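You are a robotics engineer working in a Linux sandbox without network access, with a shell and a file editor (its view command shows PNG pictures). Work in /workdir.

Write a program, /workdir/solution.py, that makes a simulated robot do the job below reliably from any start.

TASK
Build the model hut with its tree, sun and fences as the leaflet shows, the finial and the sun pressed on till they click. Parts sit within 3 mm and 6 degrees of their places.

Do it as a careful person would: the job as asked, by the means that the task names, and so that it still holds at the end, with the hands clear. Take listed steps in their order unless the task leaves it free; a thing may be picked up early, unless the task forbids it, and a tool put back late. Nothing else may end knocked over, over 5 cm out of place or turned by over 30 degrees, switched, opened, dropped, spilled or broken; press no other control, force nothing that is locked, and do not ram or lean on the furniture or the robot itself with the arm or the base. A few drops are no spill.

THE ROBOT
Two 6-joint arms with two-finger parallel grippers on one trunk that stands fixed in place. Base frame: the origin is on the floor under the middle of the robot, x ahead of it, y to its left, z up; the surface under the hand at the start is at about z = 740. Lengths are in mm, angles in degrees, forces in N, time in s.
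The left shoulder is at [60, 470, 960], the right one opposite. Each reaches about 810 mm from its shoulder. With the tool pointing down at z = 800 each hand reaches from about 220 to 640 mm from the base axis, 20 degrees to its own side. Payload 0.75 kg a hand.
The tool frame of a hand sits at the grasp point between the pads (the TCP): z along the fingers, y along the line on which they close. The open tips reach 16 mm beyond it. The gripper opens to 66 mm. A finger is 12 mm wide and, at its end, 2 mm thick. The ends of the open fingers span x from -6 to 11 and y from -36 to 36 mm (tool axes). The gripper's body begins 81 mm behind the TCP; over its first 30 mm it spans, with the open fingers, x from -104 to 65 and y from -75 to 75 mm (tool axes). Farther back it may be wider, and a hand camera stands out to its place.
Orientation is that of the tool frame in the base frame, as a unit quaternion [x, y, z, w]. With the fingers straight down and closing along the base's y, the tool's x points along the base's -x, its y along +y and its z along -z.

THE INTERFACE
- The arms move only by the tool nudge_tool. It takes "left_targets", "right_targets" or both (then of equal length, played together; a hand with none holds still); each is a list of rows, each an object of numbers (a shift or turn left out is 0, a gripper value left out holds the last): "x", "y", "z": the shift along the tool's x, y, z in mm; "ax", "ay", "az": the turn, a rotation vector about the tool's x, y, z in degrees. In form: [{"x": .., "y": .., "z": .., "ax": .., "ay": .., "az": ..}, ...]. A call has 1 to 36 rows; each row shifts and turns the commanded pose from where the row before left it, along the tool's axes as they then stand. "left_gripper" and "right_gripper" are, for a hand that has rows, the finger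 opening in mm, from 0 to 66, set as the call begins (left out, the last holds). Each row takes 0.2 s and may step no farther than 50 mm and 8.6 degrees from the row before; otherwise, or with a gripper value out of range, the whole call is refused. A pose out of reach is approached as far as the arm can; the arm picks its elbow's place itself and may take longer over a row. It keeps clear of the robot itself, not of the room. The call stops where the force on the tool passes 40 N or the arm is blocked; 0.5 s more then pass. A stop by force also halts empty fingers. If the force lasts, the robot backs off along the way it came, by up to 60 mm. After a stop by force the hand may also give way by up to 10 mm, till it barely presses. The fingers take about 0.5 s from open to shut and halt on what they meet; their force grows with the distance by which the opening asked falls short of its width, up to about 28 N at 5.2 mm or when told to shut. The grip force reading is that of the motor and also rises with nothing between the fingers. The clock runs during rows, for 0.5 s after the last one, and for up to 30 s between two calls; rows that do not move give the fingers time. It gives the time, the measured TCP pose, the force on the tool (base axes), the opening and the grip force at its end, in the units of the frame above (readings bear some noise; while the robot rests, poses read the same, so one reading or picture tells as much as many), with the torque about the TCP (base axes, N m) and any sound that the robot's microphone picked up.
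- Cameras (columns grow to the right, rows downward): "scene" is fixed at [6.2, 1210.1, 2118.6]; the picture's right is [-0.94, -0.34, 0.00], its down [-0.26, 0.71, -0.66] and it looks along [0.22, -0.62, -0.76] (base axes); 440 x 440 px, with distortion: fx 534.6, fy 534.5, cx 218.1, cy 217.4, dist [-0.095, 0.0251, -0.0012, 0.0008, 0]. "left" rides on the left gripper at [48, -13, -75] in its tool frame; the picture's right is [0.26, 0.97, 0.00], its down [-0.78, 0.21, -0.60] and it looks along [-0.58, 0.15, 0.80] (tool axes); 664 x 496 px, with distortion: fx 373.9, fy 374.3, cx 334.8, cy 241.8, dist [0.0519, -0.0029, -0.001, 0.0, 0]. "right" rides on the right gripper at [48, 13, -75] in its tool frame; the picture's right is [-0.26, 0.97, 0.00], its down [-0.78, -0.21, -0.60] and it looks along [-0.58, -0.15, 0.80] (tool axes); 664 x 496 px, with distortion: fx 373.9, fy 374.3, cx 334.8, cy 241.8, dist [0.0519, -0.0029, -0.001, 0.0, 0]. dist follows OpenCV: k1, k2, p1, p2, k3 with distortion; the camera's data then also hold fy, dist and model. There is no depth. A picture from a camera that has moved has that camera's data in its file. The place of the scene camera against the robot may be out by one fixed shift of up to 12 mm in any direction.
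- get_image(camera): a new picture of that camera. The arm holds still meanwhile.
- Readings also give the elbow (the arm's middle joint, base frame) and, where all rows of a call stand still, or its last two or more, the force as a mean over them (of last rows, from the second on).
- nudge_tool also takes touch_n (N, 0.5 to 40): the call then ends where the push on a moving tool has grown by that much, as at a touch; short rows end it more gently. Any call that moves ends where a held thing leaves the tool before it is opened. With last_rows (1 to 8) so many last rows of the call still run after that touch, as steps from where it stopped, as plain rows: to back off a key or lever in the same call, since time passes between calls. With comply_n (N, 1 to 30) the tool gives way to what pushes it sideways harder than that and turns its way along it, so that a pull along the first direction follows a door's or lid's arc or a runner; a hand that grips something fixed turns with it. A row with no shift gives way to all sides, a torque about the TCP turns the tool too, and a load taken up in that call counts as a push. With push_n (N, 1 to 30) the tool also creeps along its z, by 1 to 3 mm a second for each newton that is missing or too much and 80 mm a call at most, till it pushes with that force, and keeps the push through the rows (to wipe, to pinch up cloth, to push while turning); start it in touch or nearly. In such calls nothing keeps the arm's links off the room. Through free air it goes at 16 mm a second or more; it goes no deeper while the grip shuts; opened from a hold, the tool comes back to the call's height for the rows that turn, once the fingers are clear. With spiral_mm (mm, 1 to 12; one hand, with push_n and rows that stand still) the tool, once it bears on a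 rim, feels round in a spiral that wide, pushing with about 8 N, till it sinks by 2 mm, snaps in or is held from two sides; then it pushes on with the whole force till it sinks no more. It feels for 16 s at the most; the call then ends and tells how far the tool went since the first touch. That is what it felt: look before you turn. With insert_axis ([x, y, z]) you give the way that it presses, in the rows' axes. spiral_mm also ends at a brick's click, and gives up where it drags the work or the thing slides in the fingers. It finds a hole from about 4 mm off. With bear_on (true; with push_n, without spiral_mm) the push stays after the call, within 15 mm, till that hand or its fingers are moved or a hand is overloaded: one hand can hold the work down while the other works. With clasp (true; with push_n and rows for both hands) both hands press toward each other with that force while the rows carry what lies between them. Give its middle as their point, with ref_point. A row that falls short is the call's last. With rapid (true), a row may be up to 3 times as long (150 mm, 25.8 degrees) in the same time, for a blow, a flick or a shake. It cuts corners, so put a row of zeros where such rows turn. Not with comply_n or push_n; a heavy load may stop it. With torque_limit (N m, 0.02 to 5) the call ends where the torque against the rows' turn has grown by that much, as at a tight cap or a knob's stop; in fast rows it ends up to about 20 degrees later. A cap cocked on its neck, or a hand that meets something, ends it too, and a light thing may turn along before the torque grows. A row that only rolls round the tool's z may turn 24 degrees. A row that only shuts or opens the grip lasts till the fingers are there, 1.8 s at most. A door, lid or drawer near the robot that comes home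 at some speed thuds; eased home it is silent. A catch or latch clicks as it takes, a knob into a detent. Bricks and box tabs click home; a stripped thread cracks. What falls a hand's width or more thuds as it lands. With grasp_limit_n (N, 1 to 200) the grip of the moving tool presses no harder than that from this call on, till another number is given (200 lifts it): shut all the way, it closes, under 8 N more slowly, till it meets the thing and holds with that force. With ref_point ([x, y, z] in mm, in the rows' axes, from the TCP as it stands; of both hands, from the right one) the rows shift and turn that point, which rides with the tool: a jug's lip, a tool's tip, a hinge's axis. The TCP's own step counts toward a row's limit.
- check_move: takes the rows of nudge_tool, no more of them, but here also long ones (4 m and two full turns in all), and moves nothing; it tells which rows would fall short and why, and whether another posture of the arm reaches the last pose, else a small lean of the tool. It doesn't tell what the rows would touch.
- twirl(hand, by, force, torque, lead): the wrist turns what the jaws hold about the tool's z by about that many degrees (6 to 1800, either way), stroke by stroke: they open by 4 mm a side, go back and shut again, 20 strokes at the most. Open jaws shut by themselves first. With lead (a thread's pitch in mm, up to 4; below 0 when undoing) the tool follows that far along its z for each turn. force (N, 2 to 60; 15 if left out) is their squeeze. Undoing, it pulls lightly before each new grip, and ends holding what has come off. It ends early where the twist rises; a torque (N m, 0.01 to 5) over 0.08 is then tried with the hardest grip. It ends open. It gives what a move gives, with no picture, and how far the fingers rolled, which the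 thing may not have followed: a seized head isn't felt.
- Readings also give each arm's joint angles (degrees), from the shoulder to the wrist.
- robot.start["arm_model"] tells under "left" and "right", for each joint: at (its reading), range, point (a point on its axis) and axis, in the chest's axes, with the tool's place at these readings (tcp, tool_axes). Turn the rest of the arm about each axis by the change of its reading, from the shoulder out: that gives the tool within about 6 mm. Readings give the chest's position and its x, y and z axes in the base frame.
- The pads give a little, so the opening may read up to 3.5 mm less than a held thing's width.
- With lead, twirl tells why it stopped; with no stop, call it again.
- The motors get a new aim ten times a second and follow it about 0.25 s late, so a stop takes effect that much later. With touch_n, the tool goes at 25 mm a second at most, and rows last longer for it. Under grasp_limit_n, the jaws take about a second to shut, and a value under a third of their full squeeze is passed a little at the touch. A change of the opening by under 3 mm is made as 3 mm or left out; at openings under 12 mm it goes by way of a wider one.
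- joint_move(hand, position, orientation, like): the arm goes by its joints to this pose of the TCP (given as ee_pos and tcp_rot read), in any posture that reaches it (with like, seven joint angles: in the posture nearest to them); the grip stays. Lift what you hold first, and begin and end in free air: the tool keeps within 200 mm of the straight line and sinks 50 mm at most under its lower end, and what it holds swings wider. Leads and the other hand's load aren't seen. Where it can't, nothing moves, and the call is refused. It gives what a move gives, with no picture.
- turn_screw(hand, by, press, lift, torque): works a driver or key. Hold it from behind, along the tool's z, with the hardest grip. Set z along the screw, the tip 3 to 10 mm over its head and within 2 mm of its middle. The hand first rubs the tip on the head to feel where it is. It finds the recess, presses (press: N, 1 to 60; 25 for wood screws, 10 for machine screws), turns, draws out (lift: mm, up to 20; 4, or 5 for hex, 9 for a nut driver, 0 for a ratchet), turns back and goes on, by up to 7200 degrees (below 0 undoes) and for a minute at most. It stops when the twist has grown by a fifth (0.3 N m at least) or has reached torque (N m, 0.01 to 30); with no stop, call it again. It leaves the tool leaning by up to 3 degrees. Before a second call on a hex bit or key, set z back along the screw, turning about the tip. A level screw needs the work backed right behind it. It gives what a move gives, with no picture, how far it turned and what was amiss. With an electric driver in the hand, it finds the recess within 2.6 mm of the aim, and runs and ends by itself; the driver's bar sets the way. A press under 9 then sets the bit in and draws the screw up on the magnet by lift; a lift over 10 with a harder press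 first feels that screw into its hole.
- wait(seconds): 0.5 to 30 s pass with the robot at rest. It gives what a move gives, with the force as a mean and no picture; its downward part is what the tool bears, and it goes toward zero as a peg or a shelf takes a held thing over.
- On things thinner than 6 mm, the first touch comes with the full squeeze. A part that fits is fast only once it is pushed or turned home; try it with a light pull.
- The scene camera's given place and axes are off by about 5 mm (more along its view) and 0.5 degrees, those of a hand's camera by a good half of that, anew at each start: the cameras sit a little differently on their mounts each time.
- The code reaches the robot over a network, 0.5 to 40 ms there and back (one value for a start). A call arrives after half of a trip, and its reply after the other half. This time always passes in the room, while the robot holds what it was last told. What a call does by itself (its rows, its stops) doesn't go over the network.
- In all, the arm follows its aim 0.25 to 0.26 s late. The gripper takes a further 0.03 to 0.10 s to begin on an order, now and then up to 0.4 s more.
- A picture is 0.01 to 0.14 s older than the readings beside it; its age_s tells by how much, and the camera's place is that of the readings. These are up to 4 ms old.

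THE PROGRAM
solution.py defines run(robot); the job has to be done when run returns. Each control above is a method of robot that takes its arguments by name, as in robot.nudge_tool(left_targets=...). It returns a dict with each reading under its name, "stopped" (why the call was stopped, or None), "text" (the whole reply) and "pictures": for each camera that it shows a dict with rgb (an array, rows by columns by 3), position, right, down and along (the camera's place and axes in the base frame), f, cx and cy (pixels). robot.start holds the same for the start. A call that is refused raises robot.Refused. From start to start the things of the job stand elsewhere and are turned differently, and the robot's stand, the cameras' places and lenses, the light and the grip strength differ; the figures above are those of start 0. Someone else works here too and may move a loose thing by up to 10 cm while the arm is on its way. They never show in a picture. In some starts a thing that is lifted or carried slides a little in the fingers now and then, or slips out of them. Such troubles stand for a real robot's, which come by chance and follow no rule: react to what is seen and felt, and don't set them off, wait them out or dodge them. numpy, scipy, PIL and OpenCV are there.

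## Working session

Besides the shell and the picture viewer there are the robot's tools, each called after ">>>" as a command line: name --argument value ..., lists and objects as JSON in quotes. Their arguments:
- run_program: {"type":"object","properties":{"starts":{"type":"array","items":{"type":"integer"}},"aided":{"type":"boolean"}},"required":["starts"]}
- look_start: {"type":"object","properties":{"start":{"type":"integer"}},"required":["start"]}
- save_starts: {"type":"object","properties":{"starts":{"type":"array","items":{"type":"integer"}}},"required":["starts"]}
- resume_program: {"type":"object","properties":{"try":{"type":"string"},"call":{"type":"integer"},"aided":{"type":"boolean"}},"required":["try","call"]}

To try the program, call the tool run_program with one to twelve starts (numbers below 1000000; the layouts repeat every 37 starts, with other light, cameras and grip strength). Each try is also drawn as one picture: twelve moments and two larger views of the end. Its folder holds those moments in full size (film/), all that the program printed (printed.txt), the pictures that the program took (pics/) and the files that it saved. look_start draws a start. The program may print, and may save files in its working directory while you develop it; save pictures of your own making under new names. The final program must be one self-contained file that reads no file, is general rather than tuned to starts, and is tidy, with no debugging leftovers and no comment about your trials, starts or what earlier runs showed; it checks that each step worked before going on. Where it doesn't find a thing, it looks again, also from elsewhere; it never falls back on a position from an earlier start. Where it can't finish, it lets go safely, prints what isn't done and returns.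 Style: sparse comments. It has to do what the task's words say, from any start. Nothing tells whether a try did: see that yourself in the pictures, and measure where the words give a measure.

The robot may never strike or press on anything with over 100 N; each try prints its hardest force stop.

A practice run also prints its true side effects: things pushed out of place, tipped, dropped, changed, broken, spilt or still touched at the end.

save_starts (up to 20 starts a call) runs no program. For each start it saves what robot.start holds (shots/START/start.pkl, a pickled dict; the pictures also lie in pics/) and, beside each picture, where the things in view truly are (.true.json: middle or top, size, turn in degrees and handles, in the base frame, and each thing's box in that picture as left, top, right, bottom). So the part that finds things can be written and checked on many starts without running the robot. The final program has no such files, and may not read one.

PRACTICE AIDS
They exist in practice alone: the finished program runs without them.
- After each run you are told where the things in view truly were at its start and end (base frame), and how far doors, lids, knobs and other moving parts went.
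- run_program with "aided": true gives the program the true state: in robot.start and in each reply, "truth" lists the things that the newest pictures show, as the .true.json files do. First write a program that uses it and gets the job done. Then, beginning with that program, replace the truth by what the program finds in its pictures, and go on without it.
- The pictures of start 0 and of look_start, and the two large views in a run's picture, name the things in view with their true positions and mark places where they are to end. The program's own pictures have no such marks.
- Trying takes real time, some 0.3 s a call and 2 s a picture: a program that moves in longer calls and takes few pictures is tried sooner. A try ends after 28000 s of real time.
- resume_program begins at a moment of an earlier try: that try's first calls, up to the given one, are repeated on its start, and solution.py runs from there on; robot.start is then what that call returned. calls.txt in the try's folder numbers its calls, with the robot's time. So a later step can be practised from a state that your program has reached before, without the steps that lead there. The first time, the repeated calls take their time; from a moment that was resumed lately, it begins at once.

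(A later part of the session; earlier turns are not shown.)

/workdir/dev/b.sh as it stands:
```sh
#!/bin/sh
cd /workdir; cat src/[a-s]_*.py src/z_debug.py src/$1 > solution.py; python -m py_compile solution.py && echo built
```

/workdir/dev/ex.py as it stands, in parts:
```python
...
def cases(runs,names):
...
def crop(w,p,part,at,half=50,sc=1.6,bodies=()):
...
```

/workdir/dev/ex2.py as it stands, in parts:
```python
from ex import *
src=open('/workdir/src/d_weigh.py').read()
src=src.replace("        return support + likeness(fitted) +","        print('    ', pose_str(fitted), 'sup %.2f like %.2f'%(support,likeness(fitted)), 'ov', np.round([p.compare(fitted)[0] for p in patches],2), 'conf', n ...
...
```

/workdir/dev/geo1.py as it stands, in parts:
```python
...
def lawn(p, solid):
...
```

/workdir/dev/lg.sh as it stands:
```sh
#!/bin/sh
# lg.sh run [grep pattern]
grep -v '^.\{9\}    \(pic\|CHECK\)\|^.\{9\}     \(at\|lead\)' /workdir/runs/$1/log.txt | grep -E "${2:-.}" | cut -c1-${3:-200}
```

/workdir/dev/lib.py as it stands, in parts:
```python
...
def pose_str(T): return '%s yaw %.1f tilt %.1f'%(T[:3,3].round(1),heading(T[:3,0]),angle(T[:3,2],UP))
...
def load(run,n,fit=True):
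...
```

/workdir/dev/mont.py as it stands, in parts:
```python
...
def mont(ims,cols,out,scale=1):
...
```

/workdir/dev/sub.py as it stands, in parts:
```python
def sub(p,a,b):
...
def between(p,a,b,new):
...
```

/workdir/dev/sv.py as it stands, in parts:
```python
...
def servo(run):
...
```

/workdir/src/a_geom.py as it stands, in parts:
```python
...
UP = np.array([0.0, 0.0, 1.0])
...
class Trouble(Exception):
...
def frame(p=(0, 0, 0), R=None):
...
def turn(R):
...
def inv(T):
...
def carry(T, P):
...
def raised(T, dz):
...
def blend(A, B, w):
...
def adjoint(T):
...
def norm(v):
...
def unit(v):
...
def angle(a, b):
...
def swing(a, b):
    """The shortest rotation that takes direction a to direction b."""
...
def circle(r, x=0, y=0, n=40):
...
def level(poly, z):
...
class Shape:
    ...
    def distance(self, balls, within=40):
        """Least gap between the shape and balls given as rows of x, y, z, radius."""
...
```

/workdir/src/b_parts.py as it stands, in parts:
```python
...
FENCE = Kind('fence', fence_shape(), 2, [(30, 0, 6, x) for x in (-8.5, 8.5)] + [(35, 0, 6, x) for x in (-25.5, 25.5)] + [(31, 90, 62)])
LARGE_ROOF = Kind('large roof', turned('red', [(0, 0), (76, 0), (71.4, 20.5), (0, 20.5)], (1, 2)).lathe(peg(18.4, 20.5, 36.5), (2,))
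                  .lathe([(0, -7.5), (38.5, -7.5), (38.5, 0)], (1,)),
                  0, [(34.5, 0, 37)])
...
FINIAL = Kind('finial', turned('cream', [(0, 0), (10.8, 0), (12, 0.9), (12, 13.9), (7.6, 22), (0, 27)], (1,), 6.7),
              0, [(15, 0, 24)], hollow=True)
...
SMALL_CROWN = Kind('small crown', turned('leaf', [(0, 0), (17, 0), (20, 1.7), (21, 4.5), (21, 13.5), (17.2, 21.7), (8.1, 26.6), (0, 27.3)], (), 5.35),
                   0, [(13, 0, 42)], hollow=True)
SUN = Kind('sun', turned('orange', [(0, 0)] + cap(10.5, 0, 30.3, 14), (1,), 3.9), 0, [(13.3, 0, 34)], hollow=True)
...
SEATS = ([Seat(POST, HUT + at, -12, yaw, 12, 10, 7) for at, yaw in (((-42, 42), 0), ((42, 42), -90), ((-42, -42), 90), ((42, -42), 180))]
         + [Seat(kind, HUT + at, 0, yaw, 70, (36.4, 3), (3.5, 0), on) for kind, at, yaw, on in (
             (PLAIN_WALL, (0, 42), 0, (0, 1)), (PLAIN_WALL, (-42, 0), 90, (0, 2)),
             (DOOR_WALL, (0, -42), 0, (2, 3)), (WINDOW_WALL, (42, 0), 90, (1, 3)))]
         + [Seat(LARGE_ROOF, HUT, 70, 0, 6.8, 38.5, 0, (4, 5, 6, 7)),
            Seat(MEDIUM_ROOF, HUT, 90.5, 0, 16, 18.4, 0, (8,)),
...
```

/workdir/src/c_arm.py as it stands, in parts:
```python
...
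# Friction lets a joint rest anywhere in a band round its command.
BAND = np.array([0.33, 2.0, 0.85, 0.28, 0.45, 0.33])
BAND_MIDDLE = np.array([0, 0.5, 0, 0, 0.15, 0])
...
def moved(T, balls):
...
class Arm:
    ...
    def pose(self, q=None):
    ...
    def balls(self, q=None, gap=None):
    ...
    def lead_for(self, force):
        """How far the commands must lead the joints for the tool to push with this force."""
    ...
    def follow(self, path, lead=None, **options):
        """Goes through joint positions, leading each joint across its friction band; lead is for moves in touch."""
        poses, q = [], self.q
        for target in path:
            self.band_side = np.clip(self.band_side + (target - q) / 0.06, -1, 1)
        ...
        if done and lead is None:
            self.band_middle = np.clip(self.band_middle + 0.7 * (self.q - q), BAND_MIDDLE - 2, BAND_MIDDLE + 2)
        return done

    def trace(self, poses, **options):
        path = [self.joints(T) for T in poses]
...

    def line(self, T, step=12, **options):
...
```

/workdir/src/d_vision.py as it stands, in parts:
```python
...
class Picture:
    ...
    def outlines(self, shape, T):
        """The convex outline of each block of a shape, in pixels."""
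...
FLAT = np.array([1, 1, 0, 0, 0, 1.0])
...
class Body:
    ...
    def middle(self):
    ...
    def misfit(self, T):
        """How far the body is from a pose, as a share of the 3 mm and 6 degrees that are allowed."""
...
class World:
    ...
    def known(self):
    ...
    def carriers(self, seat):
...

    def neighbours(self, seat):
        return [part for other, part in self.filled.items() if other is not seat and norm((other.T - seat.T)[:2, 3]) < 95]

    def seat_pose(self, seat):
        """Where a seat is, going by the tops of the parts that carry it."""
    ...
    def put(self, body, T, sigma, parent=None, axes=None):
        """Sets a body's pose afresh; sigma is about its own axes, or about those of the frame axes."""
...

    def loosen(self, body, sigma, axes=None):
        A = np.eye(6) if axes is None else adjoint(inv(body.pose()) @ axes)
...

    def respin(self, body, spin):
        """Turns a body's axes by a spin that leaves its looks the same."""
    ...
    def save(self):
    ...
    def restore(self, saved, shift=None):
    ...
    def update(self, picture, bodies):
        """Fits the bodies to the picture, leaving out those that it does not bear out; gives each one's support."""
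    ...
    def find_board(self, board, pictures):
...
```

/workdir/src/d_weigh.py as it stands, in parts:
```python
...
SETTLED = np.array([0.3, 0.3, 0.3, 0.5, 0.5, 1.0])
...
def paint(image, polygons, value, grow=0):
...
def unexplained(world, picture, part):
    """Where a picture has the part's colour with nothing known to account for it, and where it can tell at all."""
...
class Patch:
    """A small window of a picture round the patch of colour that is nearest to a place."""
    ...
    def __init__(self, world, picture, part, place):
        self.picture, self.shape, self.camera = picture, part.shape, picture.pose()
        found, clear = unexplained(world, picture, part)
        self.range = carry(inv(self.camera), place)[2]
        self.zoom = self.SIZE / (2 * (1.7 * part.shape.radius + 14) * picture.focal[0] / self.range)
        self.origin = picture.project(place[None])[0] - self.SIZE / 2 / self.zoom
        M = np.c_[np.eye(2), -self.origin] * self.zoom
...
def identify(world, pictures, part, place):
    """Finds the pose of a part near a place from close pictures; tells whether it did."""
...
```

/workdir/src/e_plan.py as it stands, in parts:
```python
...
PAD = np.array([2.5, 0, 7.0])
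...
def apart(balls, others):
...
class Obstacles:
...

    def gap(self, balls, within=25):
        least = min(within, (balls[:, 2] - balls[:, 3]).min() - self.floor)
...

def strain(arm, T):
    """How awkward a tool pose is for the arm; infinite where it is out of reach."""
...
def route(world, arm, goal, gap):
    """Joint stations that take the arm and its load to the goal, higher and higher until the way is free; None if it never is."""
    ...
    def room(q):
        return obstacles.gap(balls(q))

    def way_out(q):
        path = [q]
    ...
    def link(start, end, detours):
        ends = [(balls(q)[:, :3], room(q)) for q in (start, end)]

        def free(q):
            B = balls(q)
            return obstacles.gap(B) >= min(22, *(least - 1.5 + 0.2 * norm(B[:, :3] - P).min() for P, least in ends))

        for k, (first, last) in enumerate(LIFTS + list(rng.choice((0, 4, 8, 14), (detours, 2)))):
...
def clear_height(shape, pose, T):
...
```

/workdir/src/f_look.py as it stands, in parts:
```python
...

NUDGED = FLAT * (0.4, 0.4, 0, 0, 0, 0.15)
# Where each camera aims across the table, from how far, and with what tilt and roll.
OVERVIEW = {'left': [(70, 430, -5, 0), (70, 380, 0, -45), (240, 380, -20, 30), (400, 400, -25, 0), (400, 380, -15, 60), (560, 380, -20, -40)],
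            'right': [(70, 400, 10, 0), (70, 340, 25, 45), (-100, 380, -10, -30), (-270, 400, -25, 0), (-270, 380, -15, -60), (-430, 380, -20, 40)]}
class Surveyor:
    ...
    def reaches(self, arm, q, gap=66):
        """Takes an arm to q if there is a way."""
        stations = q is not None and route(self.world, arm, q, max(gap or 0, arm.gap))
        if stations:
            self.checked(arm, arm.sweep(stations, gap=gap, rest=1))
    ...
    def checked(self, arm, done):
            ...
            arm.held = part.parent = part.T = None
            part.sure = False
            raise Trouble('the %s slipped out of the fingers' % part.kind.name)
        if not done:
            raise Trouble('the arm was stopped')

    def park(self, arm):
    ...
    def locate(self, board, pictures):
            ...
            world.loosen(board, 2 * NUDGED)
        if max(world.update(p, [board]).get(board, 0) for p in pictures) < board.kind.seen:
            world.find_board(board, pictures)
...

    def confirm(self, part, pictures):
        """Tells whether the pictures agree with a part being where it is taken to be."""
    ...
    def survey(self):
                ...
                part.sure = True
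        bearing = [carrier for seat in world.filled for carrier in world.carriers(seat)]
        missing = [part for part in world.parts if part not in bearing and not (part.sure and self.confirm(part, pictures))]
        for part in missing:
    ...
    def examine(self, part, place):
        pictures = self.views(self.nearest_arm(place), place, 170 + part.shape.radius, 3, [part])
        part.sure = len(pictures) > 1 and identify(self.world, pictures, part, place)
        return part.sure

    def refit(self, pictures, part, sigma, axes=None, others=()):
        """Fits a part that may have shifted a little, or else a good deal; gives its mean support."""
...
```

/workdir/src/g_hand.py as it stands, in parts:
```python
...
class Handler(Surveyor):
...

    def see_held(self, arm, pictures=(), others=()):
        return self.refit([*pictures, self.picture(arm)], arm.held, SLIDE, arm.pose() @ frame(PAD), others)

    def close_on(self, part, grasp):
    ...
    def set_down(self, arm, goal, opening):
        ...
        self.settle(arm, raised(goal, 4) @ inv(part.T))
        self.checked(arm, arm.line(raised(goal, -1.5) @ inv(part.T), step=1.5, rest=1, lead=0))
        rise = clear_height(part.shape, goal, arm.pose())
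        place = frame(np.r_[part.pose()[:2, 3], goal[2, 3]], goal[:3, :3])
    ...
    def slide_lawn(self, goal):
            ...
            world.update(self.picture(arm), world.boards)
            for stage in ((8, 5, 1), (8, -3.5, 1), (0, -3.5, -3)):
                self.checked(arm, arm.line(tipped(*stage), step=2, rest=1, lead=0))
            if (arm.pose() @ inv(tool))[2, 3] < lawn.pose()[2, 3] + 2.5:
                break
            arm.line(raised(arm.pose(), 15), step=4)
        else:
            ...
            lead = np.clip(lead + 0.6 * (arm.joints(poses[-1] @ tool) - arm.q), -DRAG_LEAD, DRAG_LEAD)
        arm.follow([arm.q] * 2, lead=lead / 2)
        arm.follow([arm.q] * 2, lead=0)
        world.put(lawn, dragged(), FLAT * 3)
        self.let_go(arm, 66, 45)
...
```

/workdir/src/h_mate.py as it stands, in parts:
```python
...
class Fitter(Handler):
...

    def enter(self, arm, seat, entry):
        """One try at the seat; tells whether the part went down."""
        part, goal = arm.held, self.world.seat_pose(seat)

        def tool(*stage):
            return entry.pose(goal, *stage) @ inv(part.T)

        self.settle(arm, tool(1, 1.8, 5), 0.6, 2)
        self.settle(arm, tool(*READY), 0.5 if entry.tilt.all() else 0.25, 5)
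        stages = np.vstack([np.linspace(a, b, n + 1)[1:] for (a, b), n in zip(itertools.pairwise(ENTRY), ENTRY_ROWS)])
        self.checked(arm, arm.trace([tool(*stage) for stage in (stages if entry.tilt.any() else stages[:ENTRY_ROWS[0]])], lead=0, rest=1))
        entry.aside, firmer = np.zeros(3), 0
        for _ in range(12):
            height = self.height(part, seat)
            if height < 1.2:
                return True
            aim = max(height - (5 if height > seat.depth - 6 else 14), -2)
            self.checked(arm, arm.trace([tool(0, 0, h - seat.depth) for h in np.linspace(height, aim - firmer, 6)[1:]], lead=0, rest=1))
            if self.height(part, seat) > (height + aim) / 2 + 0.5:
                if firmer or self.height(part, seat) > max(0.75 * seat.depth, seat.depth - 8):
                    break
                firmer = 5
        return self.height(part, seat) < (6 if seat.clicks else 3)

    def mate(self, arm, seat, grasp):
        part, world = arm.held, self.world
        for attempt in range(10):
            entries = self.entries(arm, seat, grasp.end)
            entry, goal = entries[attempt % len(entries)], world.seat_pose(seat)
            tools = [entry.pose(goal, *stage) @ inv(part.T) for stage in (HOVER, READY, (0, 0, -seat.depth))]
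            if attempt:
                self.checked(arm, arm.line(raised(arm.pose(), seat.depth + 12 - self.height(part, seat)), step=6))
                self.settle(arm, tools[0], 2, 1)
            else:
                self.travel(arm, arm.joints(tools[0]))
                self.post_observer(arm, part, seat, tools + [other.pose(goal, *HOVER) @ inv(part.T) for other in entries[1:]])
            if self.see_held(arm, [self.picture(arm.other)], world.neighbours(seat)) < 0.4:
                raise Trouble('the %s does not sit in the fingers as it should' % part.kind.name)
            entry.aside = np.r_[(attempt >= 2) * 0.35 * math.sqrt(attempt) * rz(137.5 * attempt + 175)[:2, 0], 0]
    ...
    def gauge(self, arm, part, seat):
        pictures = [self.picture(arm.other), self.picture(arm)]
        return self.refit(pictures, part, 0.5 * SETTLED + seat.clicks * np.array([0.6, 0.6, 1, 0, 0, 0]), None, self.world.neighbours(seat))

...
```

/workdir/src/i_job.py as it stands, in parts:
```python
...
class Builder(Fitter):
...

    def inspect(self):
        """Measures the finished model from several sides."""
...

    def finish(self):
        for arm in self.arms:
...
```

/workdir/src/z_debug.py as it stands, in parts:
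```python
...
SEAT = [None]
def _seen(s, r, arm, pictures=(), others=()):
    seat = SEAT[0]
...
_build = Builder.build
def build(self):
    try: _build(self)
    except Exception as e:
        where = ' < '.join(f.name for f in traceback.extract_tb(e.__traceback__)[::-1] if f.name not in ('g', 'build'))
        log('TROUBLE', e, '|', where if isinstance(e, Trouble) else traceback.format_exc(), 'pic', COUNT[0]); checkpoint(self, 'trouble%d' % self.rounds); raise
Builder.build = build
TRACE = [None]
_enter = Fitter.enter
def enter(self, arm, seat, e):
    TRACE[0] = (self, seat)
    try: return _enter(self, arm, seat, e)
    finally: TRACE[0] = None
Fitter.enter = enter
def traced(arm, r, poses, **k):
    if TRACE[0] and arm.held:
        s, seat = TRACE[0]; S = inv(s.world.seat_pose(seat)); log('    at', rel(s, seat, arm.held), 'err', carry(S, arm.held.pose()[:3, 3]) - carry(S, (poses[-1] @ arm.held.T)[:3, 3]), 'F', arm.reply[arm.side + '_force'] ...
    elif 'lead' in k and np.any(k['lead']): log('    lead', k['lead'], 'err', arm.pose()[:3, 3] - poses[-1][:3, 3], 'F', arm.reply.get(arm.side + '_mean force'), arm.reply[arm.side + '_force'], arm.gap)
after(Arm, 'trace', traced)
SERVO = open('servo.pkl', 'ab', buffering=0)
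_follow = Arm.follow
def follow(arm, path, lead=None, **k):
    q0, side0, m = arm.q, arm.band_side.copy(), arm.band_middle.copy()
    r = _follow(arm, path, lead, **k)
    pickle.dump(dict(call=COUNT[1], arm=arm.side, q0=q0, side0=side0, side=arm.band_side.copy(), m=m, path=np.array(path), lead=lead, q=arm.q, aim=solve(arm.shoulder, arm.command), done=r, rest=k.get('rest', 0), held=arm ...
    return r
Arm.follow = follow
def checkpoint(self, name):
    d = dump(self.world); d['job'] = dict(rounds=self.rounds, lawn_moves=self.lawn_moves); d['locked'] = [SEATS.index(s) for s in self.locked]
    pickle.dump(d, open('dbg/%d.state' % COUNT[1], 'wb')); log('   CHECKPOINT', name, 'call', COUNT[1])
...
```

```bash
cd /workdir; grep -n -A6 'TAKE medium' runs/026_start7/log.txt | cut -c1-220; sed -n 386,393p runs/026_start7/calls.txt | cut -c1-300; cat dev/sv.py | head -20; grep -h -A4 'TAKE medium' runs/026_start1[0-9]/log.txt | grep -E 'TAKE|held' | cut -c1-200
```

```text
325: 382  715 TAKE medium roof right cost 2.4 lean 10 [ 0.  0. 35.] 23 39 39 from [ 379.4 -238.5  758. ] yaw 1 tilt 0.0 to [387.  31. 857.] pic 88
326- 385  723    pic 88 r law:100 tra:94 mr:91
327- 391  730 REPLY stopped in row 9 (right hand): the held thing left the tool; the commanded pose is now the measured one ["right joints allow a turn about the tool's z of: [130.0, -220.0]", 'stopped in row 9 (right ha
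328- 391  730 TROUBLE the medium roof slipped out of the fingers | checked < take < fill pic 88
329- 391  730    CHECKPOINT trouble1 call 391
330- 391  730 SURVEY 2 pic 89
331- 402  746    pic 89 l law:98
--
351: 421  791 TAKE medium roof right cost 2.5 lean 10 [ 0.  0. 35.] 23 39 39 from [ 379.7 -235.3  757.8] yaw -0 tilt 0.2 to [387.  31. 857.] pic 103
352- 423  796    pic 103 r law:100 tra:100 mr:85
353- 429  803 REPLY stopped in row 9 (right hand): the held thing left the tool; the commanded pose is now the measured one ["right joints allow a turn about the tool's z of: [130.0, -220.0]", 'stopped in row 9 (right ha
354- 429  803 TROUBLE the medium roof slipped out of the fingers | checked < take < fill pic 103
355- 429  803    CHECKPOINT trouble2 call 429
356- 429  803 SURVEY 3 pic 104
357- 440  819    pic 104 l law:99
--
376: 457  868 TAKE medium roof right cost 2.6 lean 10 [ 0.  0. 35.] 23 39 39 from [ 379.3 -231.8  757.9] yaw 0 tilt 0.1 to [387.  31. 857.] pic 117
377- 459  874    pic 117 r law:100 tra:100 mr:88
378- 464  880 REPLY stopped in row 9 (right hand): the held thing left the tool; the commanded pose is now the measured one ["right joints allow a turn about the tool's z of: [140.0, -200.0]", 'stopped in row 9 (right ha
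379- 464  880 TROUBLE the medium roof slipped out of the fingers | checked < take < fill pic 117
380- 464  880    CHECKPOINT trouble3 call 464
381- 464  880 SURVEY 4 pic 118
382- 477  900    pic 118 l law:100
--
402: 494  944 TAKE medium roof right cost 2.4 lean 10 [ 0.  0. 35.] 23 39 39 from [ 380.8 -227.5  757.7] yaw -0 tilt 0.1 to [387.  31. 857.] pic 132
403- 496  951    pic 132 r law:100 tra:100 mr:86
404- 502  958    pic 133 r law:100 tra:100 mr:85
405- 502  958  held 23.0 [-0.66 -0.09 -0.6   0.01 -0.07 -0.04]
406- 506  967    pic 134 l law:75 tra:85 mr:81 pos:96 pos:99 pw:100 lr:85
407- 506  968    pic 135 r law:98 tra:98 mr:81
408- 506  968  sight 0.81 hold [ -7.87  -0.09 -40.81] rel [-1.47  0.26 37.11  0.49 -0.17 -0.  ] seat [1.78 0.29 0.65] pic 135
386 751.1 s nudge_tool
387 752.0 s nudge_tool
388 753.2 s nudge_tool
389 754.1 s nudge_tool
390 755.9 s nudge_tool
391 758.5 s nudge_tool
392 761.7 s nudge_tool
393 765.1 s nudge_tool
from lib import *
def servo(run):
    out=[]; f=open(f'/workdir/runs/{run}/servo.pkl','rb')
    while True:
        try: out.append(pickle.load(f))
        except EOFError: return out
def plot(x,y,c,title,w=400,h=250):
    im=np.full((h,w,3),255,np.uint8); x0,x1,y0,y1=x.min(),x.max()+1e-9,y.min(),y.max()+1e-9
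    for a,b,k in zip(x,y,c): cv2.circle(im,(int(30+(a-x0)/(x1-x0)*(w-40)),int(h-20-(b-y0)/(y1-y0)*(h-40))),2,(int(127-127*k),0,int(127+127*k)),-1)
    for t,p in ((title,(60,12)),('%.1f'%y1,(0,24)),('%.1f'%y0,(0,h-20)),('%.0f'%x0,(30,h-4)),('%.0f'%x1,(w-40,h-4))): cv2.putText(im,t,p,0,.42,(0,0,0),1)
    if y0<0<y1: cv2.line(im,(30,int(h-20+y0/(y1-y0)*(h-40))),(w,int(h-20+y0/(y1-y0)*(h-40))),(200,200,200))
    return im
 391  694 TAKE medium roof left cost 4.4 lean 40 [ 0.  0. 35.] 23 39 39 from [ 374.9 -151.4  758. ] yaw -9 tilt 0.0 to [384. 175. 857.] pic 103
 520  807 TAKE medium roof right cost 2.6 lean 10 [ 0.  0. 35.] 23 39 39 from [ 390.7 -261.6  758. ] yaw -6 tilt 0.0 to [378.  27. 857.] pic 133
 530  820  held 22.9 [ 0.23  0.   -0.85  0.    0.12 -0.1 ]
 341  590 TAKE medium roof right cost 5.5 lean 50 [ 0.  0. 35.] 23 39 39 from [ 373.1 -240.8  758. ] yaw 0 tilt 0.0 to [428.  46. 857.] pic 82
 621 1007 TAKE medium roof right cost 3.6 lean 40 [ 0.  0. 35.] 23 39 39 from [ 375.5 -159.9  758. ] yaw -7 tilt 0.0 to [441. 120. 857.] pic 125
```

```bash
cd /workdir; cat > dev/q3.py <<'E'
from sv import *
S=servo('026_start7')
for c0,n in ((391,88),(429,103),(464,117),(501,132)):
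    w,p=load('026_start7',n+1 if n==132 else n,False); arm=w.arms[1]
    for s in S:
        if c0-6<=s['call']<=c0 and s['arm']=='right':
            print(s['call'],len(s['path']),'target',arm.pose(s['path'][-1])[:3,3],'err',arm.pose(s['q'])[:3,3]-arm.pose(s['path'][-1])[:3,3],'F',s['F'],s['held'])
    print()
E
python dev/q3.py; ls runs/026_start7; cat runs/026_start7/printed.txt | head -30
```

```text
386 2 target [ 381.05 -238.85  818.12] err [-0.24  2.27  2.98] F [-4.6, -4.5, 1.6] None
387 1 target [ 381.05 -238.85  818.12] err [0.36 0.55 1.35] F [-5.6, -3.5, 1.2] None
388 3 target [ 381.06 -238.85  803.76] err [-1.25 -0.57  0.58] F [2.0, 0.6, 2.5] None
389 1 target [ 381.06 -238.85  800.76] err [ 0.5   0.81 -0.27] F [-4.3, -4.8, 2.5] None
391 8 target [ 382.76 -236.88  842.96] err [0.48 0.98 0.26] F [-2.0, -0.4, -0.7] medium roof

424 1 target [ 381.16 -235.19  817.67] err [-0.32 -0.89  0.25] F [2.4, 0.9, 2.6] None
425 3 target [ 381.17 -235.17  803.26] err [-1.57  0.13 -0.14] F [2.1, 1.4, 4.1] None
426 1 target [ 381.17 -235.17  800.26] err [-0.79 -0.65 -0.63] F [0.6, 0.8, 4.4] None
427 1 target [ 381.17 -235.17  800.26] err [ 1.54  0.23 -0.25] F [-0.8, 0.3, 0.7] None
429 8 target [ 382.76 -234.63  841.98] err [0.36 0.37 1.37] F [-1.5, -1.7, -0.2] medium roof

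458 6 target [ 380.5  -231.49  825.57] err [-0.62  0.7  -1.63] F [-5.9, -4.3, 2.1] None
460 1 target [ 380.7  -231.17  817.45] err [-0.96 -0.67  0.01] F [1.4, 2.2, 4.0] None
461 3 target [ 380.71 -231.17  803.08] err [-1.23 -2.25 -2.06] F [-2.6, -1.8, 2.4] None
462 1 target [ 380.71 -231.17  800.08] err [ 0.16 -0.34 -0.29] F [-5.0, -3.9, 2.9] None
464 8 target [ 382.21 -229.74  841.86] err [0.92 0.97 1.75] F [-1.3, -1.4, -1.8] medium roof

495 27 target [ 381.75 -227.07  825.61] err [-0.65 -1.19  0.72] F [0.3, 0.0, 3.3] None
497 1 target [ 382.16 -227.24  817.51] err [-0.18  1.1   1.15] F [-5.4, -4.7, 1.5] None
498 3 target [ 382.15 -227.23  803.12] err [ 0.25 -0.8  -0.05] F [0.2, 0.2, 2.8] None
499 1 target [ 382.15 -227.23  800.12] err [-0.46  0.22 -0.44] F [-0.2, 0.0, 2.8] None
501 8 target [ 381.6  -226.9   841.58] err [-0.58 -0.1  -0.41] F [-1.2, -0.3, -6.7] medium roof

calls.txt
dbg
film
film.png
log.txt
pics
printed.txt
servo.pkl
solution.py
Looking again: the medium roof slipped out of the fingers.
Looking again: the medium roof slipped out of the fingers.
Looking again: the medium roof slipped out of the fingers.
Looking again: the sun does not go in.
Looking again: the sun does not go in.
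Not done: a large roof sits askew.
```

```bash
cd /workdir; cp -r src src_bak_026; cat > dev/e30.py <<'E'
from sub import *
# servo
sub('c_arm.py','BAND = np.array([0.33, 2.0, 0.85, 0.28, 0.45, 0.33])','BAND = np.array([0.3, 2.25, 0.78, 0.26, 0.38, 0.3])')
sub('c_arm.py','''        poses, q = [], self.q
        for target in path:''','''        poses, q, gain = [], self.q, 0.45 if norm(path[-1] - self.q) < 5 else 0.7
        for target in path:''')
sub('c_arm.py','self.band_middle + 0.7 * (self.q - q)','self.band_middle + gain * (self.q - q)')
sub('c_arm.py','''    def trace(self, poses, **options):''','''    def ease(self, lead):
        """Takes back a lead, so that the tool rests where it is."""
        self.follow([self.q] * 2, lead=lead / 2)
        self.follow([self.q] * 2, lead=0)

    def trace(self, poses, **options):''')
# obstacles
between('e_plan.py','    def gap(self, balls, within=25):','def strain(','''    def gaps(self, balls, within=25):
        """The gap between the balls and each thing, the other hand and the floor."""
        low, high = (balls[:, :3] - balls[:, 3:]).min(0), (balls[:, :3] + balls[:, 3:]).max(0)

        def near(spheres):
            return norm(spheres[:, :3] - np.clip(spheres[:, :3], low, high)) - spheres[:, 3] < within

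        gaps = [shape.distance(moved(back, balls), within) if close else within for (shape, back), close in zip(self.things, near(self.spheres))]
        return np.minimum(within, gaps + [apart(balls, self.other[near(self.other)]), low[2] - self.floor])

    def gap(self, balls, within=25):
        return self.gaps(balls, within).min()


''')
sub('e_plan.py','''        return obstacles.gap(balls(q))

    def way_out''','''        return obstacles.gaps(balls(q))[:-1].min()

    def way_out''')
sub('e_plan.py','''        ends = [(balls(q)[:, :3], room(q)) for q in (start, end)]

        def free(q):
            B = balls(q)
            return obstacles.gap(B) >= min(22, *(least - 1.5 + 0.2 * norm(B[:, :3] - P).min() for P, least in ends))
''','''        ends = [(balls(q)[:, :3], obstacles.gaps(balls(q), max(8, room(q)))) for q in (start, end)]

        def free(q):
            B = balls(q)
            need = np.min([least - 1.5 + 0.2 * norm(B[:, :3] - P).min() for P, least in ends], 0)
            return (obstacles.gaps(B) >= np.minimum(22, need)).all()
''')
# world
between('d_vision.py','    def loosen(self, body, sigma, axes=None):','    def respin(','''    def loosen(self, body, sigma, axes=None, along=()):
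        """Allows for an unknown shift of a body, which takes the bodies in along with it."""
        A, axes = np.zeros((self.size, 6)), body.pose() if axes is None else axes
        for b in (body, *along):
            A[b.at] = adjoint(inv(b.pose()) @ axes) * sigma
        self.cov += A @ A.T

''')
sub('d_vision.py','''    def neighbours(self, seat):''','''    def stack(self, seat):
        """The filled seats that lie one over another at a seat's place, from the bottom up."""
        return [other for other in SEATS if other in self.filled and norm((other.T - seat.T)[:2, 3]) < 1]

    def neighbours(self, seat):''')
# sun
sub('d_weigh.py','''        found, clear = unexplained(world, picture, part)
        self.range''','''        found, clear = unexplained(world, picture, part)
        if part.sure:
            found = paint(found, picture.outlines(part.shape, part.pose()), 1) & clear
        self.range''')
sub('f_look.py','''        part.sure = len(pictures) > 1 and identify(self.world, pictures, part, place)
        return part.sure
''','''        part.sure = False
        for _ in range(1 + (part.kind is SUN)):  # Glare can hide its flat face until its outline is known.
            part.sure = len(pictures) > 1 and identify(self.world, pictures, part, place)
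        return part.sure
''')
# looking
sub('f_look.py','''        stations = q is not None and route(self.world, arm, q, max(gap or 0, arm.gap))
''','''        gap = None if arm.held else gap
        stations = q is not None and route(self.world, arm, q, max(gap or 0, arm.gap))
''')
between('f_look.py','        if max(world.update(p, [board]).get(board, 0)','    def confirm(','''
        def seen():
            return max(world.update(p, [board]).get(board, 0) for p in pictures) >= board.kind.seen

        if not seen():
            world.find_board(board, pictures)
            if not seen() and (board is self.lawn or board.T is None):
                raise Trouble('the %s is not in sight' % board.kind.name)

''')
sub('f_look.py','''        bearing = [carrier for seat in world.filled for carrier in world.carriers(seat)]
        missing = [part for part in world.parts if part not in bearing and''','''        fast = [carrier for seat in world.filled for carrier in world.carriers(seat)] + [arm.held for arm in self.arms]
        missing = [part for part in world.parts if part not in fast and''')
between('f_look.py','    def refit(self, pictures, part',None,'''    def refit(self, pictures, part, sigma, axes=None, seat=None):
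        """Fits a part, and those that carry its seat, which may have shifted a little or else a good deal; gives the part's support."""
        world, saved, best = self.world, self.world.save(), (-1,)
        others = world.neighbours(seat) if seat else []
        stacks = [[world.filled[s] for s in world.stack(SEATS[k]) if s is not seat] for k in (seat.on if seat else ())]
        riding = [part] * bool(seat and seat.over_peg and part.parent is self.lawn)
        watched, weak = [part] + [stack[-1] for stack in stacks], []
        for widening in (1, 4, 10):
            world.loosen(part, (widening if part in weak else 1) * sigma, axes)
            for board in world.boards:
                world.loosen(board, min(widening, 2.5) * NUDGED)
            for other in others:
                world.loosen(other, 0.4 * SETTLED)
            for foot, *above in stacks:
                scale = min(widening, 3 if foot.kind.turns else 7) if set(weak) & {foot, *above, *riding} else 1
                world.loosen(foot, scale * (SHIFT if foot.kind is LARGE_ROOF else SWAY), along=above + riding)
            results = [world.update(p, [*world.boards, part, *others]) for p in pictures]
            support = {b: [r[b] for r in results if b in r] or [int(b is not part)] for b in watched}
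            means = [np.mean(s) for s in support.values()]
            if np.mean(means) > best[0] + 0.008 * widening:
                best = np.mean(means), means, world.save()
            world.restore(saved)
            weak = weak or [b for b in watched if min(support[b]) < 0.75]
            if not weak or widening > 1 and min(best[1]) > 0.75:
                break
        world.restore(best[2])
        return best[1][0]
''')
sub('f_look.py','''NUDGED = FLAT * (0.4, 0.4, 0, 0, 0, 0.15)
''','''NUDGED = FLAT * (0.4, 0.4, 0, 0, 0, 0.15)
SWAY, SHIFT = np.array([0.1, 0.1, 0, 0.35, 0.35, 0]), np.array([0.5, 0.5, 0, 0.1, 0.1, 0])
''')
# handling
sub('g_hand.py','''    def see_held(self, arm, pictures=(), others=()):
        return self.refit([*pictures, self.picture(arm)], arm.held, SLIDE, arm.pose() @ frame(PAD), others)
''','''    def lower(self, arm, T, slack):
        """Goes to T in touch, and on down while the tool stays more than slack above it; tells whether it got there."""
        for extra in (0, 2.5, 5, 7.5):
            self.checked(arm, arm.line(raised(T, -extra), step=1.8, rest=1, lead=0))
            if arm.pose()[2, 3] < T[2, 3] + slack:
                return True
        return False

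    def see_held(self, arm, pictures=(), seat=None):
        return self.refit([*pictures, self.picture(arm)], arm.held, SLIDE, arm.pose() @ frame(PAD), seat)
''')
sub('g_hand.py','''        self.checked(arm, arm.line(raised(goal, -1.5) @ inv(part.T), step=1.5, rest=1, lead=0))
''','''        self.lower(arm, raised(goal, -1.5) @ inv(part.T), 3)
''')
sub('g_hand.py','''            for stage in ((8, 5, 1), (8, -3.5, 1), (0, -3.5, -3)):
                self.checked(arm, arm.line(tipped(*stage), step=2, rest=1, lead=0))
            if (arm.pose() @ inv(tool))[2, 3] < lawn.pose()[2, 3] + 2.5:
                break
''','''            self.lower(arm, tipped(8, 5, 1), 1.5)
            self.lower(arm, tipped(8, -3.5, 1), 2.5)
            if self.lower(arm, tipped(0, -3.5, -3), 5.5):
                break
''')
sub('g_hand.py','''        arm.follow([arm.q] * 2, lead=lead / 2)
        arm.follow([arm.q] * 2, lead=0)
''','''        arm.ease(lead)
''')
# mating
between('h_mate.py','''    def enter(self, arm, seat, entry):''','    def mate(self','''    def enter(self, arm, seat, entry):
        """One try at the seat; tells whether the part went down."""
        part, goal = arm.held, self.world.seat_pose(seat)

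        def tool(*stage):
            return entry.pose(goal, *stage) @ inv(part.T)

        self.settle(arm, tool(1, 1.8, 5), 0.6, 2)
        self.settle(arm, tool(*READY), 0.5 if entry.tilt.all() else 0.25, 5)
        stages = np.vstack([np.linspace(a, b, n + 1)[1:] for (a, b), n in zip(itertools.pairwise(ENTRY), ENTRY_ROWS)])
        self.checked(arm, arm.trace([tool(*stage) for stage in (stages if entry.tilt.any() else stages[:ENTRY_ROWS[0]])], lead=0, rest=1))
        self.sink(arm, seat, entry.spin)
        return self.height(part, seat) < (6 if seat.clicks else 3)

    def sink(self, arm, seat, spin):
        """Slides the held part down its seat, and wriggles it where it sticks."""
        part, mouth, force = arm.held, self.world.seat_pose(seat), 0
        bottom = self.lawn.pose() @ seat.T if seat.kind.turns else mouth

        def tool(height):
            return raised(blend(bottom, mouth, np.clip(height / seat.depth, 0, 1)), height) @ spin @ inv(part.T)

        for _ in range(14):
            height = self.height(part, seat)
            if height < 1.2 or force > 10:
                break
            if force:
                aim, lead = height - 3, arm.lead_for(-force * UP)
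                self.checked(arm, arm.trace([frame(step) @ tool(height - 1) for step in level(circle(1.5, n=6), 0)], lead=lead, rest=1))
                arm.ease(lead)
            else:
                aim = max(height - (5 if height > seat.depth - 6 else 14), -2)
                self.checked(arm, arm.trace([tool(h) for h in np.linspace(height, aim, 6)[1:]], lead=0, rest=1))
            force = force + 5 if self.height(part, seat) > (height + aim) / 2 + 0.5 else 0
            if force and self.height(part, seat) > seat.depth - (8 if len(seat.on) == 2 else 1.5):
                break

''')
sub('h_mate.py','[self.picture(arm.other)], world.neighbours(seat)) < 0.4','[self.picture(arm.other)], seat) < 0.4')
sub('h_mate.py','None, self.world.neighbours(seat))','None, seat)')
open('/workdir/src/h_mate.py','a').write('''
    def measure(self, seat):
        part = self.world.filled[seat]
        place = carry(self.lawn.pose(), seat.T[:3, 3] * (1, 1, 0.7) + 20 * UP)
        pictures = self.views(self.nearest_arm(place), place, 260, 2, [part, *self.world.neighbours(seat)])
        if pictures and self.refit(pictures, part, 0.5 * SETTLED, None, seat) < part.kind.seen:
            raise Trouble('the %s is gone from its seat' % part.kind.name)

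    def shove(self, arm, T):
        """Brings the gripping tool to T against friction."""
        force = -1.5 * UP
        for _ in range(9):
            lead = arm.lead_for(force)
            self.checked(arm, arm.line(T, step=1.5, lead=lead, rest=1))
            miss = (T - arm.pose())[:3, 3] * (1, 1, 0)
            if norm(miss) < 0.7:
                break
            force = force + 0.35 * min(norm(miss), 3) * unit(miss)
        arm.ease(lead)

    def straighten(self, seat):
        """Measures the stack at a seat; if it leans, grips its top and stands it upright."""
        world = self.world
        seats = world.stack(seat)
        parts = [world.filled[s] for s in seats]
        for attempt in range(4):
            self.measure(seats[-1])
            foot = self.lawn.pose() @ frame((*seat.T[:2, 3], -6))
            middles, top = carry(inv(foot), [part.middle() for part in parts]), parts[-1].pose()
            grasp = attempt < 3 and norm(middles[:, :2]).max() > 1.7 and plan_move(world, parts[-1], top, top)
            if not grasp:
                return
            upright, arm = foot @ turn(swing(middles[:, 2] @ middles, UP)) @ inv(foot), grasp.arm
            hold = self.close_on(parts[-1], grasp)
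            self.shove(arm, upright @ parts[-1].pose() @ inv(hold))
            for part in parts:
                world.put(part, upright @ part.pose(), 2 * SETTLED, self.lawn)
            self.let_go(arm, grasp.open_start, clear_height(parts[-1].shape, top, arm.pose()))
''')
between('i_job.py','    def inspect(self):','    def finish(self):','''    def build(self):
        world = self.world
        for arm in self.arms:
            self.withdraw(arm)
        self.survey()
        for arm in self.arms:
            if arm.held:
                self.park(arm.other)
                self.put_away(arm)
        if not world.filled and self.lawn_moves < 5:
            self.bring_lawn()
        for seat in SEATS:
            if not self.adopt(seat):
                self.fill(seat)
            if seat.clicks and seat not in self.locked:
                self.locked[seat] = self.lock(seat)
            if not seat.kind.turns and world.filled[seat].misfit(self.lawn.pose() @ seat.T) > 0.6:
                self.straighten(seat)
        self.inspect()

    def inspect(self):
        for seat in SEATS:
            if seat.kind is FENCE:
                self.measure(seat)
            elif seat.kind in (FINIAL, SMALL_CROWN, SUN):
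                self.straighten(seat)

''')
sub('z_debug.py','''def _seen(s, r, arm, pictures=(), others=()):''','''before(Fitter, 'shove', lambda s, arm, T: log(' SHOVE', arm.side, (T - arm.pose())[:3, 3]))
after(Fitter, 'shove', lambda s, r, arm, T: log(' shoved', (T - arm.pose())[:3, 3]))
after(Handler, 'lower', lambda s, r, arm, T, slack: log('    lower', r, (arm.pose() - T)[:3, 3], arm.reply[arm.side + '_force']))
after(Fitter, 'measure', lambda s, r, seat: log('MEASURE', seat.kind.name, *[(inv(s.lawn.pose() @ k.T) @ s.world.filled[k].pose() @ frame(k.kind.shape.middle))[:2, 3] for k in s.world.stack(seat)], 'pic', COUNT[0]))
def _seen(s, r, arm, pictures=(), seat=None):''')
E
cd dev; PYTHONPATH=. python e30.py && cd .. && dev/b.sh t_all.py
cat > dev/ex3.py <<'E'
from ex import *
for k,(run,ns,name,place) in enumerate(cases(sys.argv[2].split(','),sys.argv[1].split(','))):
    w,pics,part=pictures(run,ns,name); was=pose_str(part.pose()) if part.T is not None else None
    out=[]
    for _ in range(1+(part.kind is SUN)):
        part.sure=identify(w,pics,part,place); out.append((part.sure,round(angle(part.pose()[:3,2],UP)) if part.T is not None else None))
    print(k,run,ns,'was',was,'->',out,part.middle().round(1) if part.T is not None else None,flush=True)
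E
python dev/ex3.py sun 026_start7,026_start11,026_start12,026_start16,026_start18
```

```text
built
0 026_start7 [18, 19, 20] was [446.2 553.3 770.4] yaw 174.6 tilt 164.9 -> [(np.True_, 165), (np.True_, 165)] [442.5 554.4 755.8]
1 026_start7 [178, 179, 180] was [441.5 554.1 743.6] yaw 14.3 tilt 0.0 -> [(np.True_, 0), (np.True_, 163)] [441.  554.2 755.2]
2 026_start7 [217, 218, 219] was [442.2 552.  743.6] yaw 15.0 tilt 0.0 -> [(np.True_, 0), (np.True_, 178)] [442.2 552.  755.1]
3 026_start7 [256, 257, 258] was [300.2 199.6 770. ] yaw -164.9 tilt 163.7 -> [(np.True_, 164), (np.True_, 164)] [304.2 198.4 755.5]
4 026_start7 [263, 264, 265] was [359.3 271.9 772.7] yaw -174.9 tilt 96.9 -> [(np.True_, 97), (np.True_, 97)] [368.3 284.  770.8]
5 026_start7 [270, 271, 272] was [513.8 469.7 757.7] yaw 1.5 tilt 0.0 -> [(np.True_, 0), (np.True_, 0)] [513.7 469.7 772.8]
6 026_start11 [30, 31, 32] was [427.  539.  757.8] yaw 1.1 tilt 0.0 -> [(np.True_, 0), (np.True_, 0)] [427.1 539.4 773. ]
7 026_start11 [164, 165, 166] was [425.4 541.2 757.8] yaw 14.3 tilt 0.0 -> [(np.True_, 0), (np.True_, 0)] [425.4 541.3 773. ]
8 026_start12 [18, 19, 20] was [466.4 498.1 757.7] yaw -1.1 tilt 0.0 -> [(np.True_, 0), (np.True_, 0)] [466.4 498.1 772.9]
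9 026_start12 [193, 194, 195] was [464.2 497.9 757.5] yaw -1.4 tilt 0.0 -> [(np.True_, 0), (np.True_, 0)] [464.5 497.6 772.7]
10 026_start16 [18, 19, 20] was [427.5 570.2 740.1] yaw 0.5 tilt 0.0 -> [(np.True_, 0), (np.True_, 0)] [427.4 570.2 755.3]
11 026_start16 [147, 148, 149] was [426.6 571.5 739.7] yaw 120.5 tilt 0.0 -> [(np.True_, 0), (np.True_, 0)] [426.7 571.4 755. ]
12 026_start18 [18, 19, 20] was [525.1 348.9 757.5] yaw -0.1 tilt 0.0 -> [(np.True_, 0), (np.True_, 0)] [525.2 349.1 772.5]
13 026_start18 [229, 230, 231] was [522.9 350.7 757.5] yaw 29.8 tilt 0.0 -> [(np.True_, 0), (np.True_, 0)] [522.8 350.8 772.7]
```

```bash
cd /workdir; dev/lg.sh 026_start18 'EXAMINE|TAKE (fin|small c)|TROUBLE|PUT' 200; python dev/ex2.py finial 026_start18 2>&1 | head -50; grep -n -B12 'no room' runs/026_start18/log.txt | cut -c1-200 | tail -32
```

```text
  30   83 EXAMINE small roof True [ 340. -344.  769.] [ 323.4 -327.7  758.2] yaw 0 tilt 0.2 pic 14
  36  104 EXAMINE small crown True [ 564. -368.  754.] [ 558.7 -358.4  758.7] yaw -2 tilt 27.5 pic 17
  44  132 EXAMINE sun True [524. 344. 767.] [525.1 348.9 757.5] yaw -0 tilt 0.0 pic 20
 341  560 TROUBLE no room for the hand | entries < mate < fill pic 72
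 346  569 PUT AWAY plain wall
 692 1106 TAKE finial right cost 2.9 lean 40 [ 0.  0. 15.] 24 40 40 from [ 433.2 -274.6  758. ] yaw -7 tilt 0.0 to [441. 119. 899.] pic 139
 695 1113 TROUBLE the finial is not where it was | close_on < take < fill pic 139
 725 1178 EXAMINE finial False [ 468. -240.  776.] [ 433.4 -275.2  758. ] yaw -97 tilt 0.0 pic 153
 731 1196 EXAMINE finial False [ 434. -275.  772.] [ 433.4 -275.1  758. ] yaw -97 tilt 0.0 pic 156
 738 1212 EXAMINE finial False [356. 480. 764.] [ 433.4 -275.1  758. ] yaw -97 tilt 0.0 pic 159
 744 1227 EXAMINE finial False [256.  52. 752.] [ 433.4 -275.1  758. ] yaw -97 tilt 0.0 pic 161
 751 1246 EXAMINE finial False [ 433. -275.  772.] [ 433.5 -275.1  758. ] yaw -97 tilt 0.0 pic 164
 751 1246 TROUBLE the finial is not to be seen | fill pic 164
 781 1303 EXAMINE finial True [ 468. -240.  776.] [ 466.1 -237.2  758.1] yaw -3 tilt 0.0 pic 178
 781 1303 TAKE finial right cost 2.8 lean 40 [ 0.  0. 15.] 24 40 40 from [ 466.1 -237.2  758.1] yaw -3 tilt 0.0 to [441. 119. 899.] pic 179
 918 1509 TAKE small crown right cost 1.6 lean 10 [ 0.  0. 13.] 42 58 58 from [ 558.6 -358.1  758.8] yaw -2 tilt 27.4 to [319.  66. 851.] pic 207
 930 1524 TROUBLE no room for the hand | entries < mate < fill pic 208
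 930 1524 PUT AWAY small crown
 964 1573 TAKE small crown right cost 1.6 lean 10 [ 0.  0. 13.] 42 58 58 from [ 495.9 -289.9  758.1] yaw 15 tilt 0.0 to [319.  66. 851.] pic 223
 999 1633 EXAMINE sun True [525. 350. 773.] [522.9 350.7 757.5] yaw -0 tilt 0.0 pic 231
0 026_start18 [151, 152, 153] finial [ 468. -240.  776.] prior [ 433.4 -275.2  758. ] yaw -97.1 tilt 0.0 [(np.float64(0.0), (55, 40)), (np.float64(0.0), (35, 25)), (np.float64(0.0), (50, 55))]
     [ 460.2 -235.3  779.5] yaw 6.6 tilt 36.8 sup 0.20 like 0.37 ov [0.69 0.25 0.18] conf [0. 0. 0.] bonus 0.0
     [ 460.2 -231.9  781.6] yaw 2.6 tilt 34.6 sup 0.26 like 0.38 ov [0.67 0.26 0.2 ] conf [0. 0. 0.] bonus 0.0
     [ 460.9 -229.5  782. ] yaw -1.7 tilt 38.1 sup 0.25 like 0.37 ov [0.62 0.27 0.21] conf [0. 0. 0.] bonus 0.0
     [ 457.4 -229.4  782.9] yaw 0.1 tilt 25.3 sup 0.24 like 0.37 ov [0.63 0.25 0.25] conf [0. 0. 0.] bonus 0.0
     [ 454.  -228.6  758.1] yaw -1.1 tilt 0.0 sup 0.15 like 0.10 ov [0.13 0.18 0.  ] conf [0. 0. 0.] bonus 0.08
  -> False [ 433.4 -275.2  758. ] yaw -97.1 tilt 0.0
1 026_start18 [154, 155, 156] finial [ 434. -275.  772.] prior [ 433.4 -275.1  758. ] yaw -97.1 tilt 0.0 [(np.float64(0.0), (49, 99)), (np.float64(0.0), (33, 35)), (np.float64(0.0), (77, 48))]
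     [ 433.5 -274.9  758.1] yaw -97.1 tilt 0.0 sup 0.01 like 0.11 ov [0.   0.09 0.23] conf [0. 0. 0.] bonus 0.0
     [ 433.7 -275.5  759.1] yaw -97.1 tilt 0.0 sup 0.03 like 0.10 ov [0.   0.08 0.23] conf [0. 0. 0.] bonus 0.08
  -> False [ 433.4 -275.1  758. ] yaw -97.1 tilt 0.0
2 026_start18 [157, 158, 159] finial [356. 480. 764.] prior [ 433.4 -275.1  758. ] yaw -97.1 tilt 0.0 [(np.float64(0.0), (90, 12)), (np.float64(0.0), (24, 62)), (np.float64(0.0), (53, 50))]
  -> False [ 433.4 -275.1  758. ] yaw -97.1 tilt 0.0
3 026_start18 [160, 161] finial [256.  52. 752.] prior [ 433.4 -275.1  758. ] yaw -97.1 tilt 0.0 [(np.float64(0.0), (87, 28)), (np.float64(0.0), (43, 35))]
  -> False [ 433.4 -275.1  758. ] yaw -97.1 tilt 0.0
4 026_start18 [162, 163, 164] finial [ 433. -275.  772.] prior [ 433.5 -275.1  758. ] yaw -97.1 tilt 0.0 [(np.float64(0.0), (52, 39)), (np.float64(0.0), (14, 60)), (np.float64(0.0), (46, 34))]
     [ 433.6 -275.3  757.6] yaw -97.1 tilt 0.0 sup 0.08 like 0.18 ov [0.15 0.23 0.17] conf [0. 0. 0.] bonus 0.0
     [ 435. -278.  757.] yaw -97.1 tilt 0.0 sup 0.10 like 0.16 ov [0.12 0.2  0.15] conf [0. 0. 0.] bonus 0.08
  -> False [ 433.5 -275.1  758. ] yaw -97.1 tilt 0.0
5 026_start18 [176, 177, 178] finial [ 468. -240.  776.] prior [ 466.1 -237.2  758.1] yaw -77.9 tilt 0.0 [(np.float64(0.0), (51, 42)), (np.float64(0.0), (68, 15)), (np.float64(0.0), (45, 44))]
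     [ 466.1 -237.2  758.1] yaw -77.8 tilt 0.2 sup 0.90 like 0.50 ov [0.61 0.28 0.62] conf [0. 0. 0.] bonus 0.0
     [ 466.9 -238.8  767.4] yaw 7.0 tilt 37.8 sup 0.50 like 0.52 ov [0.65 0.36 0.54] conf [0. 0. 0.] bonus 0.0
     [ 466.5 -237.1  766.4] yaw 3.5 tilt 28.7 sup 0.43 like 0.50 ov [0.64 0.36 0.51] conf [0. 0. 0.] bonus 0.0
     [ 466.9 -237.4  766.1] yaw 1.0 tilt 29.6 sup 0.43 like 0.51 ov [0.65 0.35 0.53] conf [0. 0. 0.] bonus 0.0
     [ 467.  -238.8  767.4] yaw 3.1 tilt 37.6 sup 0.50 like 0.51 ov [0.64 0.36 0.53] conf [0. 0. 0.] bonus 0.0
     [ 466.1 -237.3  758.1] yaw -77.8 tilt 0.0 sup 0.89 like 0.50 ov [0.61 0.28 0.62] conf [0. 0. 0.] bonus 0.08
  -> True [ 466.1 -237.3  758.1] yaw -77.8 tilt 0.0
272- 331  544     at [ 3.09 -0.02 77.51  0.12 -3.88  0.32] err [1.21 0.82 3.29] F [-6.3, 5.0, -0.2]
273- 332  544     at [ 2.31 -0.73 76.27  0.08 -3.65 -0.05] err [0.43 0.11 2.05] F [-2.1, 1.0, 0.5]
274- 333  545     at [ 1.87 -0.91 73.96  0.2  -3.49 -0.45] err [-0.01 -0.06 -0.26] F [1.2, -0.1, 3.6]
275- 334  549     at [-0.72 -0.13 65.27 -0.1  -0.15  0.34] err [0.43 0.72 2.27] F [-7.1, 4.6, 0.2]
276- 335  550     at [-0.53  0.57 61.48  0.25  0.2   0.22] err [-0.53  0.57  1.21] F [1.3, -0.4, 2.7]
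277- 336  552     at [-0.18 -0.33 48.98 -0.01 -0.07  0.39] err [-0.18 -0.33  1.5 ] F [1.3, 0.0, 2.3]
278- 337  554     at [-0.65 -0.12 35.95 -0.36  0.15  0.29] err [-0.65 -0.12  0.97] F [-0.9, 0.6, 2.1]
279- 338  555     at [-0.66  0.51 23.74 -0.25  0.24  0.39] err [-0.66  0.51  1.79] F [0.5, 0.7, 2.6]
280- 339  557     at [-0.26  0.7  15.28 -0.11 -0.08  0.27] err [-0.26  0.7   5.54] F [-0.4, 3.5, 6.1]
281- 340  559     at [ 1.52  1.54 10.88 -0.06 -0.45  0.34] err [1.52 1.54 9.6 ] F [-4.6, 6.4, 11.8]
282- 341  560     at [ 3.97  1.79  6.71  0.02 -0.94  0.5 ] err [ 3.97  1.79 13.71] F [-4.3, 6.3, 14.5]
283- 341  560  ENTER pw False [-1.  1.] [3.5 0. ] [ 3.97  1.79  6.71  0.02 -0.94  0.5 ]
284: 341  560 TROUBLE no room for the hand | entries < mate < fill pic 72
--
758- 914 1504     at [ 0.15  0.3  -0.57 -0.01  0.04 -0.  ] err [0.15 0.3  1.43] F [0.7, 1.6, 6.5]
759- 914 1504  ENTER lc True [0.71 0.71] [0 0] [ 0.15  0.3  -0.57 -0.01  0.04 -0.  ]
760- 918 1508    pic 205 l law:93 tra:23 lc:90 tru:95
761- 918 1509    pic 206 r law:99 tra:100 lc:85 pos:94 ww:90 tru:99
762- 918 1509 GAUGE large crown 0.88 [ 0.39  0.31 -0.36  0.57  0.07  0.  ] misfit 0.25 pic 206
763- 918 1509    CHECKPOINT seat15 call 918
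764- 918 1509 TAKE small crown right cost 1.6 lean 10 [ 0.  0. 13.] 42 58 58 from [ 558.6 -358.1  758.8] yaw -2 tilt 27.4 to [319.  66. 851.] pic 207
765- 923 1518    pic 207 r tra:100 sc:83
766- 930 1523    pic 208 r tra:81 sc:69
767- 930 1523    pic 208 r tra:80 sc:75
768- 930 1524    pic 208 r tra:80 sc:77
769- 930 1524  held 40.7 [ 0.7  -0.03 -0.12 -0.87 -7.7  -0.16]
770: 930 1524 TROUBLE no room for the hand | entries < mate < fill pic 208
```

```bash
cd /workdir; cat > dev/q4.py <<'E'
from ex import *
ims=[]
for ns in ([151,152,153],[176,177,178]):
    w,pics,part=pictures('026_start18',ns,'finial'); place=np.array([466,-237,771.])
    for p in pics:
        ims.append(crop(w,p,part,place,60,1.6))
    for p in pics:
        P=Patch(w,p,part,np.array([468,-240,776.])); ims.append(cv2.resize(np.dstack([P.mask*255,P.clear*80,P.filled*120]).astype(np.uint8),(192,192),interpolation=0))
mont(ims,6,'v/a.png')
E
python dev/q4.py
```

```text
(no output)
```

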